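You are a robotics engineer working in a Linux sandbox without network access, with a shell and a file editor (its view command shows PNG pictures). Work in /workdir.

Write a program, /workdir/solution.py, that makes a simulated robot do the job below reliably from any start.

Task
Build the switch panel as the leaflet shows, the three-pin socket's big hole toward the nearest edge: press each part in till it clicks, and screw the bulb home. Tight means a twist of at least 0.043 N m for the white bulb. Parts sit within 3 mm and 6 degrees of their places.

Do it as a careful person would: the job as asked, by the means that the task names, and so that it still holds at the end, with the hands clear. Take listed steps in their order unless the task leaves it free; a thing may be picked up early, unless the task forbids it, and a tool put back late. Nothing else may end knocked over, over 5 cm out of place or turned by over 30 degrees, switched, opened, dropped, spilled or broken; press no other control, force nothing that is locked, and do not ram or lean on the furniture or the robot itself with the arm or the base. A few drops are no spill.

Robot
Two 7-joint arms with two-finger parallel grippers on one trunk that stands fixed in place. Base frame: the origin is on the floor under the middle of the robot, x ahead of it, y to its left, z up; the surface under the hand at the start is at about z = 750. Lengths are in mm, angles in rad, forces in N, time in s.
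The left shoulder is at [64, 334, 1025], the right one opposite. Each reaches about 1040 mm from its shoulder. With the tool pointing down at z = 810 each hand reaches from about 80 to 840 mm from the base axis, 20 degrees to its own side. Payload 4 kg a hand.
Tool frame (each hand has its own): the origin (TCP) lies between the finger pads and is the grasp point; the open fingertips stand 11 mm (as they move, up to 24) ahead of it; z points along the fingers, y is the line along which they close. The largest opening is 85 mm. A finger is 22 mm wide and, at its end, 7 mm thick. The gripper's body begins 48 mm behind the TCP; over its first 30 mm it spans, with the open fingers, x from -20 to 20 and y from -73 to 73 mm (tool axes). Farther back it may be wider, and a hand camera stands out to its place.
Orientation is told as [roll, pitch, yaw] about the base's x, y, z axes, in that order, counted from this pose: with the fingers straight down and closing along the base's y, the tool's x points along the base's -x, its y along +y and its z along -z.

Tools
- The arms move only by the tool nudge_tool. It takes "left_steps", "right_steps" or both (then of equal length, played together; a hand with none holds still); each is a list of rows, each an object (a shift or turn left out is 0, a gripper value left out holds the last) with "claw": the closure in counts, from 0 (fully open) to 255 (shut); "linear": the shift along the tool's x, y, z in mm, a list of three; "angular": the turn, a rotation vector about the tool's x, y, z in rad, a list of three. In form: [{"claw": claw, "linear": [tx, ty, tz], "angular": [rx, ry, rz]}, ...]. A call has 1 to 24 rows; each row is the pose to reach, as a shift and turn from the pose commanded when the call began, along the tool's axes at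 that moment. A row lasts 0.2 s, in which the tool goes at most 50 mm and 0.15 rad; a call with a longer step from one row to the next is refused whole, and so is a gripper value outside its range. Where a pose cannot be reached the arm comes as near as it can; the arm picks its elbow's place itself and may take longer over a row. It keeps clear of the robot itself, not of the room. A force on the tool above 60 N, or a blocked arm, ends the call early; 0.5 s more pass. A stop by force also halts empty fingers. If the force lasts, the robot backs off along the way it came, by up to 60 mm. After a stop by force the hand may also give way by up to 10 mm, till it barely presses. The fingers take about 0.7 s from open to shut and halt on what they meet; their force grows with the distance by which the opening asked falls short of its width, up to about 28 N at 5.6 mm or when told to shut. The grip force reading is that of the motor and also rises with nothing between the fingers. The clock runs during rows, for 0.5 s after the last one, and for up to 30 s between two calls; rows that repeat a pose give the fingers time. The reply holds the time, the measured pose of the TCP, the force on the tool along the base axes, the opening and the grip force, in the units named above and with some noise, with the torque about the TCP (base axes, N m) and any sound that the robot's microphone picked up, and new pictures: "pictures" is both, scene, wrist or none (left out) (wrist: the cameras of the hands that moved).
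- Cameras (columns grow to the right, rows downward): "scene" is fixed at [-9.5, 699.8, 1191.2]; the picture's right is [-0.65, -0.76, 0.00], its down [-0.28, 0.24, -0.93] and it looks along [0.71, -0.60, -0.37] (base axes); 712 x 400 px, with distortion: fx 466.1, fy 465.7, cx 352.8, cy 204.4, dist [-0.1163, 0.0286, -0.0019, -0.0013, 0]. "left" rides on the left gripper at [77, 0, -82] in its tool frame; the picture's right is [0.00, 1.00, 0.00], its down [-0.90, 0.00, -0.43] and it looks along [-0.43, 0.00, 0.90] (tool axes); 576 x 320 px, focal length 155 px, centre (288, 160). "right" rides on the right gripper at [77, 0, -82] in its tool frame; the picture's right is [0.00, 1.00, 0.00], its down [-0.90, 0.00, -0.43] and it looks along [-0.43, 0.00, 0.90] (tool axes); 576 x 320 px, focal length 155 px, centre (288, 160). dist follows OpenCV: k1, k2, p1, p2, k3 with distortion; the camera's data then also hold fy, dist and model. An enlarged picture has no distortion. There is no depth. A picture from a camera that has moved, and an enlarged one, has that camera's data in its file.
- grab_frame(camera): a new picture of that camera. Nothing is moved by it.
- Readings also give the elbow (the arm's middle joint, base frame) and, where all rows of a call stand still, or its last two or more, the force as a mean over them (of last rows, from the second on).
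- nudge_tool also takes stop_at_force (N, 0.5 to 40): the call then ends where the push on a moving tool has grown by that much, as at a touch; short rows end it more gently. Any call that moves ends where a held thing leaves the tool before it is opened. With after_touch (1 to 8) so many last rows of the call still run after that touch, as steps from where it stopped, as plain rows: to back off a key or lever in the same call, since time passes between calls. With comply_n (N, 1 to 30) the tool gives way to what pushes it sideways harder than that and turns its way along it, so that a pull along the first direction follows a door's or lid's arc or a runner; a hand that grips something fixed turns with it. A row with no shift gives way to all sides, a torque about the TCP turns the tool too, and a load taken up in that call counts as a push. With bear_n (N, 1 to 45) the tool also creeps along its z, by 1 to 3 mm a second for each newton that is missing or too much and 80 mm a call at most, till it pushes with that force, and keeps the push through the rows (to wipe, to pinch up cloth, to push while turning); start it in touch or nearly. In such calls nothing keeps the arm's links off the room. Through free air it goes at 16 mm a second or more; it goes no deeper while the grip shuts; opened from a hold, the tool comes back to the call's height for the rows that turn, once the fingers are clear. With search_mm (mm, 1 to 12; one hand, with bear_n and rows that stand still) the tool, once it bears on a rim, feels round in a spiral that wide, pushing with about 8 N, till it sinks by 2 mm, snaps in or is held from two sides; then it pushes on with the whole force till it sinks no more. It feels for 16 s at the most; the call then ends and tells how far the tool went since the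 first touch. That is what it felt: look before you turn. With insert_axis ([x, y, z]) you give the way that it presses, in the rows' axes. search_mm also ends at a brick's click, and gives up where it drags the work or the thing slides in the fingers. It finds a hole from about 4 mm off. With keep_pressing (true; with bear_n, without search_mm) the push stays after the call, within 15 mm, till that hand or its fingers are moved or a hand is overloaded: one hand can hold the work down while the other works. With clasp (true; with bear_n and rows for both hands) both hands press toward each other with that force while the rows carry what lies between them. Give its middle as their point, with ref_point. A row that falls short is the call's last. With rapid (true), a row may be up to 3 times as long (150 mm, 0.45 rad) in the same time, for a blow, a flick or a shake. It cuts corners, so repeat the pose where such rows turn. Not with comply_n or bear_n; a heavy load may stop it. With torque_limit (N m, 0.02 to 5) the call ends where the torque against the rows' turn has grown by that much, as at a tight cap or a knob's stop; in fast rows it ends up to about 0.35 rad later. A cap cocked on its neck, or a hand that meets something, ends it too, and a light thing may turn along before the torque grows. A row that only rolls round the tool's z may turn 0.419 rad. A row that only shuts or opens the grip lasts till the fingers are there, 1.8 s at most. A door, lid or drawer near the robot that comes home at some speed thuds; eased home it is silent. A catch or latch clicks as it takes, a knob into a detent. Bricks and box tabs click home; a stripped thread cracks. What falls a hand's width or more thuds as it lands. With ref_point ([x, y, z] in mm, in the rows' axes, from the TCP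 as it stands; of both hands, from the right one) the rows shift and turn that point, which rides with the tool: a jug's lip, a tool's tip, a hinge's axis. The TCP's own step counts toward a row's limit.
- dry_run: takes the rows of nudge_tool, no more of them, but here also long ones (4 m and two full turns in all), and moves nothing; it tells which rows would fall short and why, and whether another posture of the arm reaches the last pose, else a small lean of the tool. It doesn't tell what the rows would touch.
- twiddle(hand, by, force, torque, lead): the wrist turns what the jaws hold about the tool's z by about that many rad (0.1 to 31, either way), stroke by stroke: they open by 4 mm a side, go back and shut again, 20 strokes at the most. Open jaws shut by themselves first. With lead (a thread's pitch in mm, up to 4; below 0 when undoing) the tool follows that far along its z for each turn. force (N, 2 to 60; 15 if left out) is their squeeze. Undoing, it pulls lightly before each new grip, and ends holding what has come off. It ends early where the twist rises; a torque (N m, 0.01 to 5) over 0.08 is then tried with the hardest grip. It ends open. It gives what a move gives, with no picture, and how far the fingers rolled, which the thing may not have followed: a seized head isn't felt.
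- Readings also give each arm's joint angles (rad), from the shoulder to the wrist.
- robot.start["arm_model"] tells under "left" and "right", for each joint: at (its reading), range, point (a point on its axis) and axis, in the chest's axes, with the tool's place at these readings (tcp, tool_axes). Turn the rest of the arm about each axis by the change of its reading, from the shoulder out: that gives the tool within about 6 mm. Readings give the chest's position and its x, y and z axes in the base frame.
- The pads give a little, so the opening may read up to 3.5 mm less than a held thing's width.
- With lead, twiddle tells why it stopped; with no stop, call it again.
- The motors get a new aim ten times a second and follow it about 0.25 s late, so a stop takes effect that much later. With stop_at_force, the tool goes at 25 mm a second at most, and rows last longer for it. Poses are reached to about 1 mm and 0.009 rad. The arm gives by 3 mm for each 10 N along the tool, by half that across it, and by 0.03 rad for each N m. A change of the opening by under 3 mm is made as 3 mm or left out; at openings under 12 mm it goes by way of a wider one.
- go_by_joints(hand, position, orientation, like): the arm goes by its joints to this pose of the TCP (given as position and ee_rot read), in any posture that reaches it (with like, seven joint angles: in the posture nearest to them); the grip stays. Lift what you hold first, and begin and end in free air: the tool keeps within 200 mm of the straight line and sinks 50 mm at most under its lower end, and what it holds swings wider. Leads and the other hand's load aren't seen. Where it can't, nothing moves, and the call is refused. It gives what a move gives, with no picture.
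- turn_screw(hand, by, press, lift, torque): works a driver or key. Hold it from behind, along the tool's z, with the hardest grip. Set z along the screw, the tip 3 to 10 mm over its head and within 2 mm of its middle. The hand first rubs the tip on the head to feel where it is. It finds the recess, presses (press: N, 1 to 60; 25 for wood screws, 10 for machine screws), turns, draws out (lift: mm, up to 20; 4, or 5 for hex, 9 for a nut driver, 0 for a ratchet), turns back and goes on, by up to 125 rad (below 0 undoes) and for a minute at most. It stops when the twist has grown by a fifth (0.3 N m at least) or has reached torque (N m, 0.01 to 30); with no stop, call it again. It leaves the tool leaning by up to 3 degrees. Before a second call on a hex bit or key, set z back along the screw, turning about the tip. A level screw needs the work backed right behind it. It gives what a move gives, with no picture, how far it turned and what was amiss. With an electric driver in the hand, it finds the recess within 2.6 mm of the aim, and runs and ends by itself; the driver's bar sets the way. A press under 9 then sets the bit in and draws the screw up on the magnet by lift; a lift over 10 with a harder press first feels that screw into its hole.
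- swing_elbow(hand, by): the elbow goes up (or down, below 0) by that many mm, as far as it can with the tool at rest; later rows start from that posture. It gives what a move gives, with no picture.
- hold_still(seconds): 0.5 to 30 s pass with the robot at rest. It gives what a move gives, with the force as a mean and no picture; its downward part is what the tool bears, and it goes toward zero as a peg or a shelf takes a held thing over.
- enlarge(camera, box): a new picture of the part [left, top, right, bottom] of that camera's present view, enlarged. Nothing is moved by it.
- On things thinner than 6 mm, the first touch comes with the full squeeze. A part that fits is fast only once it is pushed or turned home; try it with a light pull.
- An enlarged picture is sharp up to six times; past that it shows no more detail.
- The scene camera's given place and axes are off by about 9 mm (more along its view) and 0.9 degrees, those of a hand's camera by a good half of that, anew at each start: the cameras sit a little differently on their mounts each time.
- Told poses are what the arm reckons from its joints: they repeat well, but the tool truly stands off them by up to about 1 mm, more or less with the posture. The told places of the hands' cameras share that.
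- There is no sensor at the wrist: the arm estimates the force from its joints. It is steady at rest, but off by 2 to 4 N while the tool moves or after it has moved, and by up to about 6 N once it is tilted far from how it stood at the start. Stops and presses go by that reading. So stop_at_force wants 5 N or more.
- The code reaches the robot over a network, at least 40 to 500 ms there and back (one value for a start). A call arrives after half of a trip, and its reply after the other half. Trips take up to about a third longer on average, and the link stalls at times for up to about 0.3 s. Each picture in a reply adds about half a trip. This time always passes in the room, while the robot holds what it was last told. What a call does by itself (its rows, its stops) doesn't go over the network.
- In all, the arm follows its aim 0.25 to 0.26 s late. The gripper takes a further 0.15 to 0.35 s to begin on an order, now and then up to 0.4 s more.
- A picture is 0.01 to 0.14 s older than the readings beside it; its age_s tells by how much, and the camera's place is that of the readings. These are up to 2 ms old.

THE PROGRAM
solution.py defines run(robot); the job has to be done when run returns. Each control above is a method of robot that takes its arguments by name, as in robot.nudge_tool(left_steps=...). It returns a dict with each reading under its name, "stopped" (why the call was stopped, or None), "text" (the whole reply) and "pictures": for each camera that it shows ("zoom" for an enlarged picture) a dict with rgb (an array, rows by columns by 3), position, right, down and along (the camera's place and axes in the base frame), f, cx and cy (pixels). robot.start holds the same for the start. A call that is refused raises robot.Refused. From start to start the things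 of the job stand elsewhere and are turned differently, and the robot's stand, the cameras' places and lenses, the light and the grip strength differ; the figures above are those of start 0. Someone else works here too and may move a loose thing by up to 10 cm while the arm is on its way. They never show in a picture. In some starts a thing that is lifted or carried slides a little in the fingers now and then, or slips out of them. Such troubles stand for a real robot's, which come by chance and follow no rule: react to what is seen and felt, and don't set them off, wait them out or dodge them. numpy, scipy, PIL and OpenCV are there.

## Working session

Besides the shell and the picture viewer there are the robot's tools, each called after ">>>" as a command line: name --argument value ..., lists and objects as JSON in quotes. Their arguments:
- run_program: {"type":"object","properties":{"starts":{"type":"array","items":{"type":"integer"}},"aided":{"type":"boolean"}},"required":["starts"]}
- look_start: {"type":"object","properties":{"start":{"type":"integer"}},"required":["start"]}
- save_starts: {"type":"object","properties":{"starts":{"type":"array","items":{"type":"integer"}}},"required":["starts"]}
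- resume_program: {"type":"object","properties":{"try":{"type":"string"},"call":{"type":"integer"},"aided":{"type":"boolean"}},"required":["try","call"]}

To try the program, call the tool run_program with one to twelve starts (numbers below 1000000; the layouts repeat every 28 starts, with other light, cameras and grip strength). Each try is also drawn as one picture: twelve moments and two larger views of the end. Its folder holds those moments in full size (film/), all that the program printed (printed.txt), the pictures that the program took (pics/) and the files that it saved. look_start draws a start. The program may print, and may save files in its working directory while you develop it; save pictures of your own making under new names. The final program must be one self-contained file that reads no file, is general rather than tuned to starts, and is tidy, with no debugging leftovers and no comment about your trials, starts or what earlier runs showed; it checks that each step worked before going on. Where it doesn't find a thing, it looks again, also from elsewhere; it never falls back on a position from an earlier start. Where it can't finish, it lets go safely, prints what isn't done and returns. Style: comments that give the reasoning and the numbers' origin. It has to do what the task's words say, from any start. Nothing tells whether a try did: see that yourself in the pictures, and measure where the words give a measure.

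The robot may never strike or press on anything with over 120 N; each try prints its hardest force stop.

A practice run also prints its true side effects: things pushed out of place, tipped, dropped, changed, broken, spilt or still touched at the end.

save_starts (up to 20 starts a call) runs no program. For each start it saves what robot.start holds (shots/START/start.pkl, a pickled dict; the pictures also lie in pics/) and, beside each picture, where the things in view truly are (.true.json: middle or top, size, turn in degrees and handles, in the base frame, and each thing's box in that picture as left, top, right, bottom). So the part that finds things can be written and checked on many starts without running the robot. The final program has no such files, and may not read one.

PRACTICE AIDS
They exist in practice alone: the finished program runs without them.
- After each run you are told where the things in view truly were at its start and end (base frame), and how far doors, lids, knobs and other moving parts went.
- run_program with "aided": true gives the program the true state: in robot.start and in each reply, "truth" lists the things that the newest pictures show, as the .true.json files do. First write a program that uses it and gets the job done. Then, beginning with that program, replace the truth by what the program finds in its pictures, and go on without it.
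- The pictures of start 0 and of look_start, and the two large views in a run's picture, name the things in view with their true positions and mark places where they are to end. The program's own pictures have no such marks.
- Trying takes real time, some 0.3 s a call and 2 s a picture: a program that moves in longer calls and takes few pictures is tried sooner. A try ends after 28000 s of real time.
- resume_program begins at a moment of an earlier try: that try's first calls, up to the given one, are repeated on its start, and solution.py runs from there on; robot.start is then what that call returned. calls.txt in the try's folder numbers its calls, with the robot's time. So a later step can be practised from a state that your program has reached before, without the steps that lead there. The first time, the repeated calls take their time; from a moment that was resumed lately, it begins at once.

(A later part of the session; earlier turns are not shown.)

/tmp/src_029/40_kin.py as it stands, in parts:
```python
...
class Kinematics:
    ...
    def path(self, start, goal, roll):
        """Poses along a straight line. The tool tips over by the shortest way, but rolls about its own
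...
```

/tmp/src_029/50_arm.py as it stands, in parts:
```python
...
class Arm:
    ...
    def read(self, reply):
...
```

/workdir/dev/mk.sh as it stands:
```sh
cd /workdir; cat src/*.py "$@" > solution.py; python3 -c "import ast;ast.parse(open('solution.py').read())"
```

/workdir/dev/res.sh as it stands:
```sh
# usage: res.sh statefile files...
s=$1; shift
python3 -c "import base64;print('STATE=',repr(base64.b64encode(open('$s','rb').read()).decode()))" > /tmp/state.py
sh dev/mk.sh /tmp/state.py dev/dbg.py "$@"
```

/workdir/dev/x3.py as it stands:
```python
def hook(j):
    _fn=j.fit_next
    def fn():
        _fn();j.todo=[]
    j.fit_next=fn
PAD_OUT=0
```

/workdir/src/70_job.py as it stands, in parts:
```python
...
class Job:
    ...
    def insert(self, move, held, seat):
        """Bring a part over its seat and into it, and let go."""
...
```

>>> resume_program --try "029_start77" --call 462 --aided true

```text
start 77: the program ran to its end; ended at 1053 s after 87 calls; force stops 0; side effects: none; picture: runs/030_start77/film.png
truly, at the start (base frame, mm): switch panel box middle [598.0, 10.0, 777.0], turned -90.0 degrees; white switch middle [416.0, -52.0, 762.0], turned -34.0 degrees; white switch middle [735.0, 104.0, 762.0], turned -30.0 degrees; white switch middle [604.0, 332.0, 762.0], turned -112.0 degrees; white switch middle [703.0, 386.0, 762.0], turned 65.0 degrees; white switch middle [550.0, 251.0, 762.0], turned -30.0 degrees; white switch middle [641.0, 257.0, 762.0], turned 32.0 degrees; porcelain fuse middle [717.0, 251.0, 762.0], turned -178.0 degrees; porcelain fuse middle [404.0, 161.0, 762.0], turned -124.0 degrees; porcelain fuse middle [319.0, 256.0, 762.0], turned -81.0 degrees; red indicator middle [732.0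, -113.0, 762.0], turned 19.0 degrees; two-pin socket middle [561.0, -378.0, 762.0], turned 99.0 degrees; three-pin socket middle [863.0, -261.0, 762.0], turned 146.0 degrees; fan regulator middle [482.0, -379.0, 767.0], turned -105.0 degrees; batten holder middle [316.0, -241.0, 772.0], turned 42.0 degrees; blue knob middle [518.0, -293.0, 758.0], turned -10.0 degrees
truly, at the end (base frame, mm): switch panel box middle [597.0, 10.0, 777.0], turned -90.0 degrees; white switch middle [551.0, 75.0, 791.0], turned -90.0 degrees; white switch middle [551.0, 115.0, 791.0], turned -90.0 degrees; white switch middle [552.0, -5.0, 791.0], turned 90.0 degrees; white switch middle [551.0, 155.0, 791.0], turned 90.0 degrees; white switch middle [552.0, 35.0, 791.0], turned -89.0 degrees; white switch middle [552.0, -45.0, 791.0], turned 90.0 degrees; porcelain fuse middle [639.0, 72.0, 811.0], turned 90.0 degrees; porcelain fuse middle [639.0, 114.0, 811.0], turned 90.0 degrees; porcelain fuse middle [639.0, 156.0, 811.0], turned 90.0 degrees; red indicator middle [552.0, -85.0, 790.0], turned -89.0 degrees; two-pin socket middle [552.0, -130.0, 788.0], turned -90.0 degrees; three-pin socket middle [639.0, 20.0, 788.0], turned -90.0 degrees; fan regulator middle [640.0, -42.0, 794.0], turned 90.0 degrees; batten holder middle [640.0, -116.0, 802.0], turned -91.0 degrees; blue knob middle [640.0, -42.0, 809.0], turned -100.0 degrees
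0.  -0.   0.   1.3] 
    fit2 see_part q 0.00 [ 734.1 -423.   758.9] [ 1.3 -0.2 -0.   0.   0.   0.4] 
    fit3 see_part q 0.00 [ 724.7 -423.1  758.9] [-2.  -0.3  0.   0.   0.   0.8] 
    fit4 see_part q 0.00 [ 729.9 -419.9  758.9] [ 0.2  0.   0.   0.  -0.   1. ] 
    fit5 see_part q 0.00 [ 730.  -426.5  758.9] [ 0.2 -0.7  0.   0.  -0.  -0. ] 
Looking again: the green plug isn't where it was seen
    fit6 refit q 0.89 [597.1  10.5 792. ] [-0.1  1.  -0.   0.   0.   0. ] E [0.1 0.5 0.5] 0
  SURVEY #515 3 missing [] low []
  NEW [('green plug', [803.0, -362.0, 759.0], 0.0)]
  t=960 #515 green plug right [ 803.3 -361.7  759. ] 30 > 29 [ 492.  -355.5  759. ] w 36 short 0.0 cost 6.0  slack 16
    fit7 see_part q 0.75 [ 803.1 -362.2  759. ] [-0.2 -0.5  0.  -0.   0.1 -1.1] 
    fit8 see_part q 0.75 [ 803.2 -362.2  759. ] [-3.2 -0.5  0.   0.   0.1 -1.1] 
    fit9 see_part q 0.75 [ 803.1 -362.2  759. ] [ 2.8 -0.5 -0.  -0.   0.1 -1.1] 
    fit10 see_part q 0.76 [ 803.1 -362.2  759. ] [-0.2 -3.5  0.   0.   0.  -1.1] 
    fit11 see_part q 0.75 [ 803.1 -362.2  759. ] [-0.2  2.5 -0.  -0.   0.1 -1.1] 
    line #520 9 z 776.7 err [ 0.6 -0.1 -0.6] 0.3 deg F [-1.5  3.2  0.8] w 52.0
    fit12 see_held q 0.98 [ 490.4 -356.5  793.8] [-1.1 -1.4 -0.4  0.3  0.   0.1] 
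    fit13 see_held q 0.96 [ 490.5 -356.6  794.1] [-1.1 -1.5 -0.1  0.6  0.   0.1] 
      #527 nudge_tool stopped in row 5 (right hand): force
    line #527 6 z 777.1 err [-0.   0.1  1.4] 0.3 deg F [1.2 1.1 2.5] w 36.1
  t=998 #529 green plug right [ 492.  -355.4  759. ] 40v > 50 (140, -46, 8) w 36 short 0.0 cost 1.5  slack 16
    fit14 see_part q 0.90 [ 492.  -356.6  758.9] [-0.  -1.2 -0.1 -0.  -0.  -0.2] 
    line #534 9 z 775.6 err [ 0.4 -0.4  0.5] 0.2 deg F [-1.5  2.7  1.2] w 52.9
    fit15 see_held q 0.70 [ 550.9 -130.6  846.9] [-0.1 -1.4 -0.3  0.3 -0.  -0.1] 
    fit16 see_held q 0.75 [ 550.9 -130.6  847.4] [-0.1 -1.3  0.2  1.1 -0.1 -0.1] 
    fit17 see_panel q 0.93 [597.    9.4 791.1] [-0.1 -1.2 -0.9  0.   0.   0.1] E [-0.  -0.6 -0.4] 0
    line #542  z 840.1 err [ 0.1  0.  -0.3] 0.4 deg F [-1.3  3.3  0.7] w 36.1
    line #543 14 z 832.5 err [ 0.3 -0.5  3.1] 0.7 deg F [0.1 3.3 6.4] w 36.1
      #544 nudge_tool the right tool went since the first touch: [-0.3, 2.1, -2.4]
    bear #544 10 ['search_mm'] z 830.2 d [-0.2  1.9 -2.3] 1.1 deg F [-5.5 -7.6 10.7] w 36.1
      #545 nudge_tool heard: snap
    bear #545 20 ['comply_n'] z 825.6 d [ 0.2 -1.1 -4.6] 1.7 deg F [-2.4  0.  18.5] w 36.1
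The panel is built.
real 158
```

```bash
cd /workdir && head -9 runs/030_start77/printed.txt | cut -c1-150; ls runs/030_start77/film runs/030_start77/pics | head -30; python3 - <<'E'
import sys;sys.path.insert(0,'dev')
import pickle,zlib,numpy as np
np.set_printoptions(precision=2,suppress=True)
for f in ('runs/029_start77/state462.pkl','runs/030_start77/state515.pkl'):
    st=pickle.loads(zlib.decompress(open(f,'rb').read()))
    for k,T,d,a in st['loose']:
        if 'green' in k: print(T)
E
```

```text
  t=0 #462 DRAG green plug right [ 821.5 -346.1  758.9] 19 [-91.9 -77.1   0. ]
    line #464 9 z 802.4 err [-0.5  0.3  0. ] 0.4 deg F [-1.7  2.8  0.3] w 0.0
      #465 nudge_tool stopped in row 8 (right hand): force
    line #465 6 z 795.2 err [1.1 0.2 7.8] 0.3 deg F [-1.4  1.4  0.7] w 0.0
    line #467 20 z 793.0 err [-0.1  0.4 -2.2] 0.0 deg F [ 0.1  3.9 -0.2] w 0.0
  t=907 #468 green plug right [ 729.8 -422.9  758.9] 0 > 0 [389.8  -3.9 759. ] w 36 short 0.0 cost 3.4  slack 16
    fit1 see_part q 0.00 [ 729.7 -422.8  758.9] [-0.1  0.1 -0.  -0.   0.   1.3] 
    fit2 see_part q 0.00 [ 734.1 -423.   758.9] [ 1.3 -0.2 -0.   0.   0.   0.4] 
    fit3 see_part q 0.00 [ 724.7 -423.1  758.9] [-2.  -0.3  0.   0.   0.   0.8] 
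runs/030_start77/film:
00_0s.png
01_36s.png
02_90s.png
03_123s.png
04_179s.png
05_248s.png
06_350s.png
07_495s.png
08_678s.png
09_795s.png
10_930s.png
11_1053s.png

runs/030_start77/pics:
522_zoom.json
522_zoom.png
527_zoom.json
527_zoom.png
528_zoom.json
528_zoom.png
529_zoom.json
529_zoom.png
531_zoom.json
531_zoom.png
532_zoom.json
532_zoom.png
533_zoom.json
533_zoom.png
535_zoom.json
[[  -0.      0.96    0.29  821.5 ]
 [   0.     -0.29    0.96 -346.11]
 [   1.      0.     -0.    758.86]
 [   0.      0.      0.      1.  ]]
[[  -0.      0.95    0.32  803.33]
 [  -0.     -0.32    0.95 -361.7 ]
 [   1.      0.      0.    759.  ]
 [   0.      0.      0.      1.  ]]
```

```bash
cd /workdir && sh dev/res.sh runs/029_start68/state391.pkl dev/x3.py
```

```text
(no output)
```

>>> resume_program --try "029_start68" --call 391 --aided true

```text
start 68: the program ran to its end; ended at 977 s after 44 calls; force stops 0; side effects: none; picture: runs/031_start68/film.png
truly, at the start (base frame, mm): switch panel box middle [629.0, -37.0, 777.0], turned -81.0 degrees; white switch middle [422.0, 153.0, 762.0], turned 34.0 degrees; white switch middle [669.0, 377.0, 762.0], turned 109.0 degrees; white switch middle [718.0, 208.0, 762.0], turned 102.0 degrees; white switch middle [498.0, 223.0, 762.0], turned 16.0 degrees; white switch middle [465.0, 25.0, 762.0], turned 60.0 degrees; white switch middle [355.0, 262.0, 762.0], turned -180.0 degrees; porcelain fuse middle [679.0, 276.0, 762.0], turned 73.0 degrees; porcelain fuse middle [579.0, 334.0, 762.0], turned -62.0 degrees; porcelain fuse middle [775.0, 405.0, 762.0], turned 76.0 degrees; red indicator middle [709.0, -462.0, 762.0], turned -9.0 degrees; two-pin socket middle [597.0, -389.0, 762.0],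 turned -96.0 degrees; three-pin socket middle [386.0, -248.0, 762.0], turned -142.0 degrees; fan regulator middle [793.0, -264.0, 767.0], turned 172.0 degrees; batten holder middle [373.0, -417.0, 772.0], turned -49.0 degrees; blue knob middle [308.0, -254.0, 758.0], turned 71.0 degrees
truly, at the end (base frame, mm): switch panel box middle [627.0, -36.0, 777.0], turned -80.0 degrees; white switch middle [591.0, -98.0, 791.0], turned 100.0 degrees; white switch middle [584.0, -58.0, 791.0], turned 100.0 degrees; white switch middle [577.0, -19.0, 791.0], turned -80.0 degrees; white switch middle [564.0, 60.0, 791.0], turned -80.0 degrees; white switch middle [570.0, 20.0, 791.0], turned -80.0 degrees; white switch middle [557.0, 99.0, 791.0], turned 100.0 degrees; porcelain fuse middle [650.0, 74.0, 811.0], turned -80.0 degrees; porcelain fuse middle [643.0, 115.0, 811.0], turned 100.0 degrees; porcelain fuse middle [657.0, 32.0, 811.0], turned 100.0 degrees; red indicator middle [598.0, -137.0, 790.0], turned -80.0 degrees; two-pin socket middle [605.0, -182.0, 788.0], turned 100.0 degrees; three-pin socket middle [666.0, -19.0, 788.0], turned -81.0 degrees; fan regulator middle [677.0, -80.0, 794.0], turned -80.0 degrees; batten holder middle [690.0, -153.0, 802.0], turned 10.0 degrees; blue knob middle [308.0, -254.0, 758.0], turned 71.0 degrees
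l stopped in row 8 (right hand): force
    line #394 6 z 799.3 err [ 0.6 -0.1  5.8] 0.4 deg F [-1.7  1.4  0.3] w 0.0
    line #396 20 z 798.6 err [ 0.1 -0.7 -0.6] 0.1 deg F [-0.7  0.1  2.6] w 0.0
  t=895 #397 red indicator right [ 746.4 -463.3  761.8] 9 > 8 [ 434.7 -243.3  761.8] w 57 short 0.0 cost 3.5  slack 16
    fit1 see_part q 0.85 [ 749.  -462.9  761.7] [ 2.6  0.4 -0.1 -0.  -0.   0.1] E [-0.6 -0.2 -0.6] 0
    line #401 9 z 776.0 err [ 0.3 -0.1 -0.1] 0.2 deg F [-1.3  0.4 -0.4] w 73.5
    fit2 see_held q 0.65 [ 433.3 -244.9  795.7] [-0.3 -0.2  0.   0.1 -0.  -0.1] E [-0.4  0.3  0.4] -0
    fit3 see_held q 0.67 [ 433.4 -245.1  795.4] [-0.3 -0.4 -0.3  0.8  0.4 -0.2] E [-0.3  0.1  0.1] -0
      #407 nudge_tool stopped in row 5 (right hand): force
    line #407 6 z 776.6 err [-0.3 -0.1  2.5] 0.3 deg F [-1.1  0.7  0.3] w 56.8
  t=920 #409 red indicator right [ 434.5 -243.4  761.8] 38v > 39 (95, -46, 0) w 57 short 6.0 cost 1.7  slack 16
    fit4 see_part q 0.92 [ 435.4 -244.9  761.4] [ 0.9 -1.5 -0.4  0.2  0.3  0.8] E [ 0.7 -1.6 -0.9] 0
    line #414 9 z 774.9 err [ 0.1 -0.2 -0.1] 0.2 deg F [-1.1  1.3 -0.7] w 72.8
    fit5 see_held q 0.96 [ 595.7 -138.8  842. ] [-0.5 -1.1 -0.7  0.1 -0.   0. ] E [-0.3 -0.8  0.5] 0
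    fit6 see_held q 0.85 [ 595.7 -138.8  841.3] [-0.4 -1.1 -1.4 -0.1 -0.1  0.1] E [-0.3 -0.8 -0.2] 0
    fit7 see_panel q 0.84 [625.8 -36.7 791.4] [ 0.3 -0.5 -0.6  0.   0.  -0. ] E [-1.2 -0.7 -0. ] -0
    line #422  z 828.5 err [ 0.1 -0.3 -0.2] 0.4 deg F [-0.5  1.9 -2.1] w 56.8
    line #423 14 z 821.0 err [0.5 0.2 3.3] 0.6 deg F [-1.1  2.3  3.8] w 56.8
      #424 nudge_tool the right tool went since the first touch: [0.0, -0.2, -5.6] / stopped in row 9 (right hand): it sank and bears again, or is held from two sides; the commanded pose is now the measured one
    bear #424 10 ['search_mm'] z 815.5 d [-0.1 -0.5 -5.5] 0.3 deg F [-0.8  2.3 -0.1] w 56.8
    line #425 7 z 815.5 err [0.  0.  1.7] 0.1 deg F [-1.7  1.5  3.1] w 56.8
    fit8 see_panel q 0.95 [625.9 -36.1 791.5] [ 0.   0.5 -0.5 -0.   0.1 -0.1] E [-1.2 -0.1 -0. ] -0
      #432 nudge_tool stopped in row 6 (right hand): force
    line #432 6 z 827.1 err [0.8 0.6 4.4] 0.2 deg F [-0.5  0.3 -0.1] w 35.9
      #433 nudge_tool heard: snap
    bear #433 20 ['comply_n'] z 821.4 d [ 0.9  0.2 -5.7] 0.4 deg F [-4.4 -0.4 20.6] w 37.6
      #434 nudge_tool stopped in row 3 (right hand): the held thing left the tool; the commanded pose is now the measured one
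    pressed right 0
The panel is built.
real 93
```

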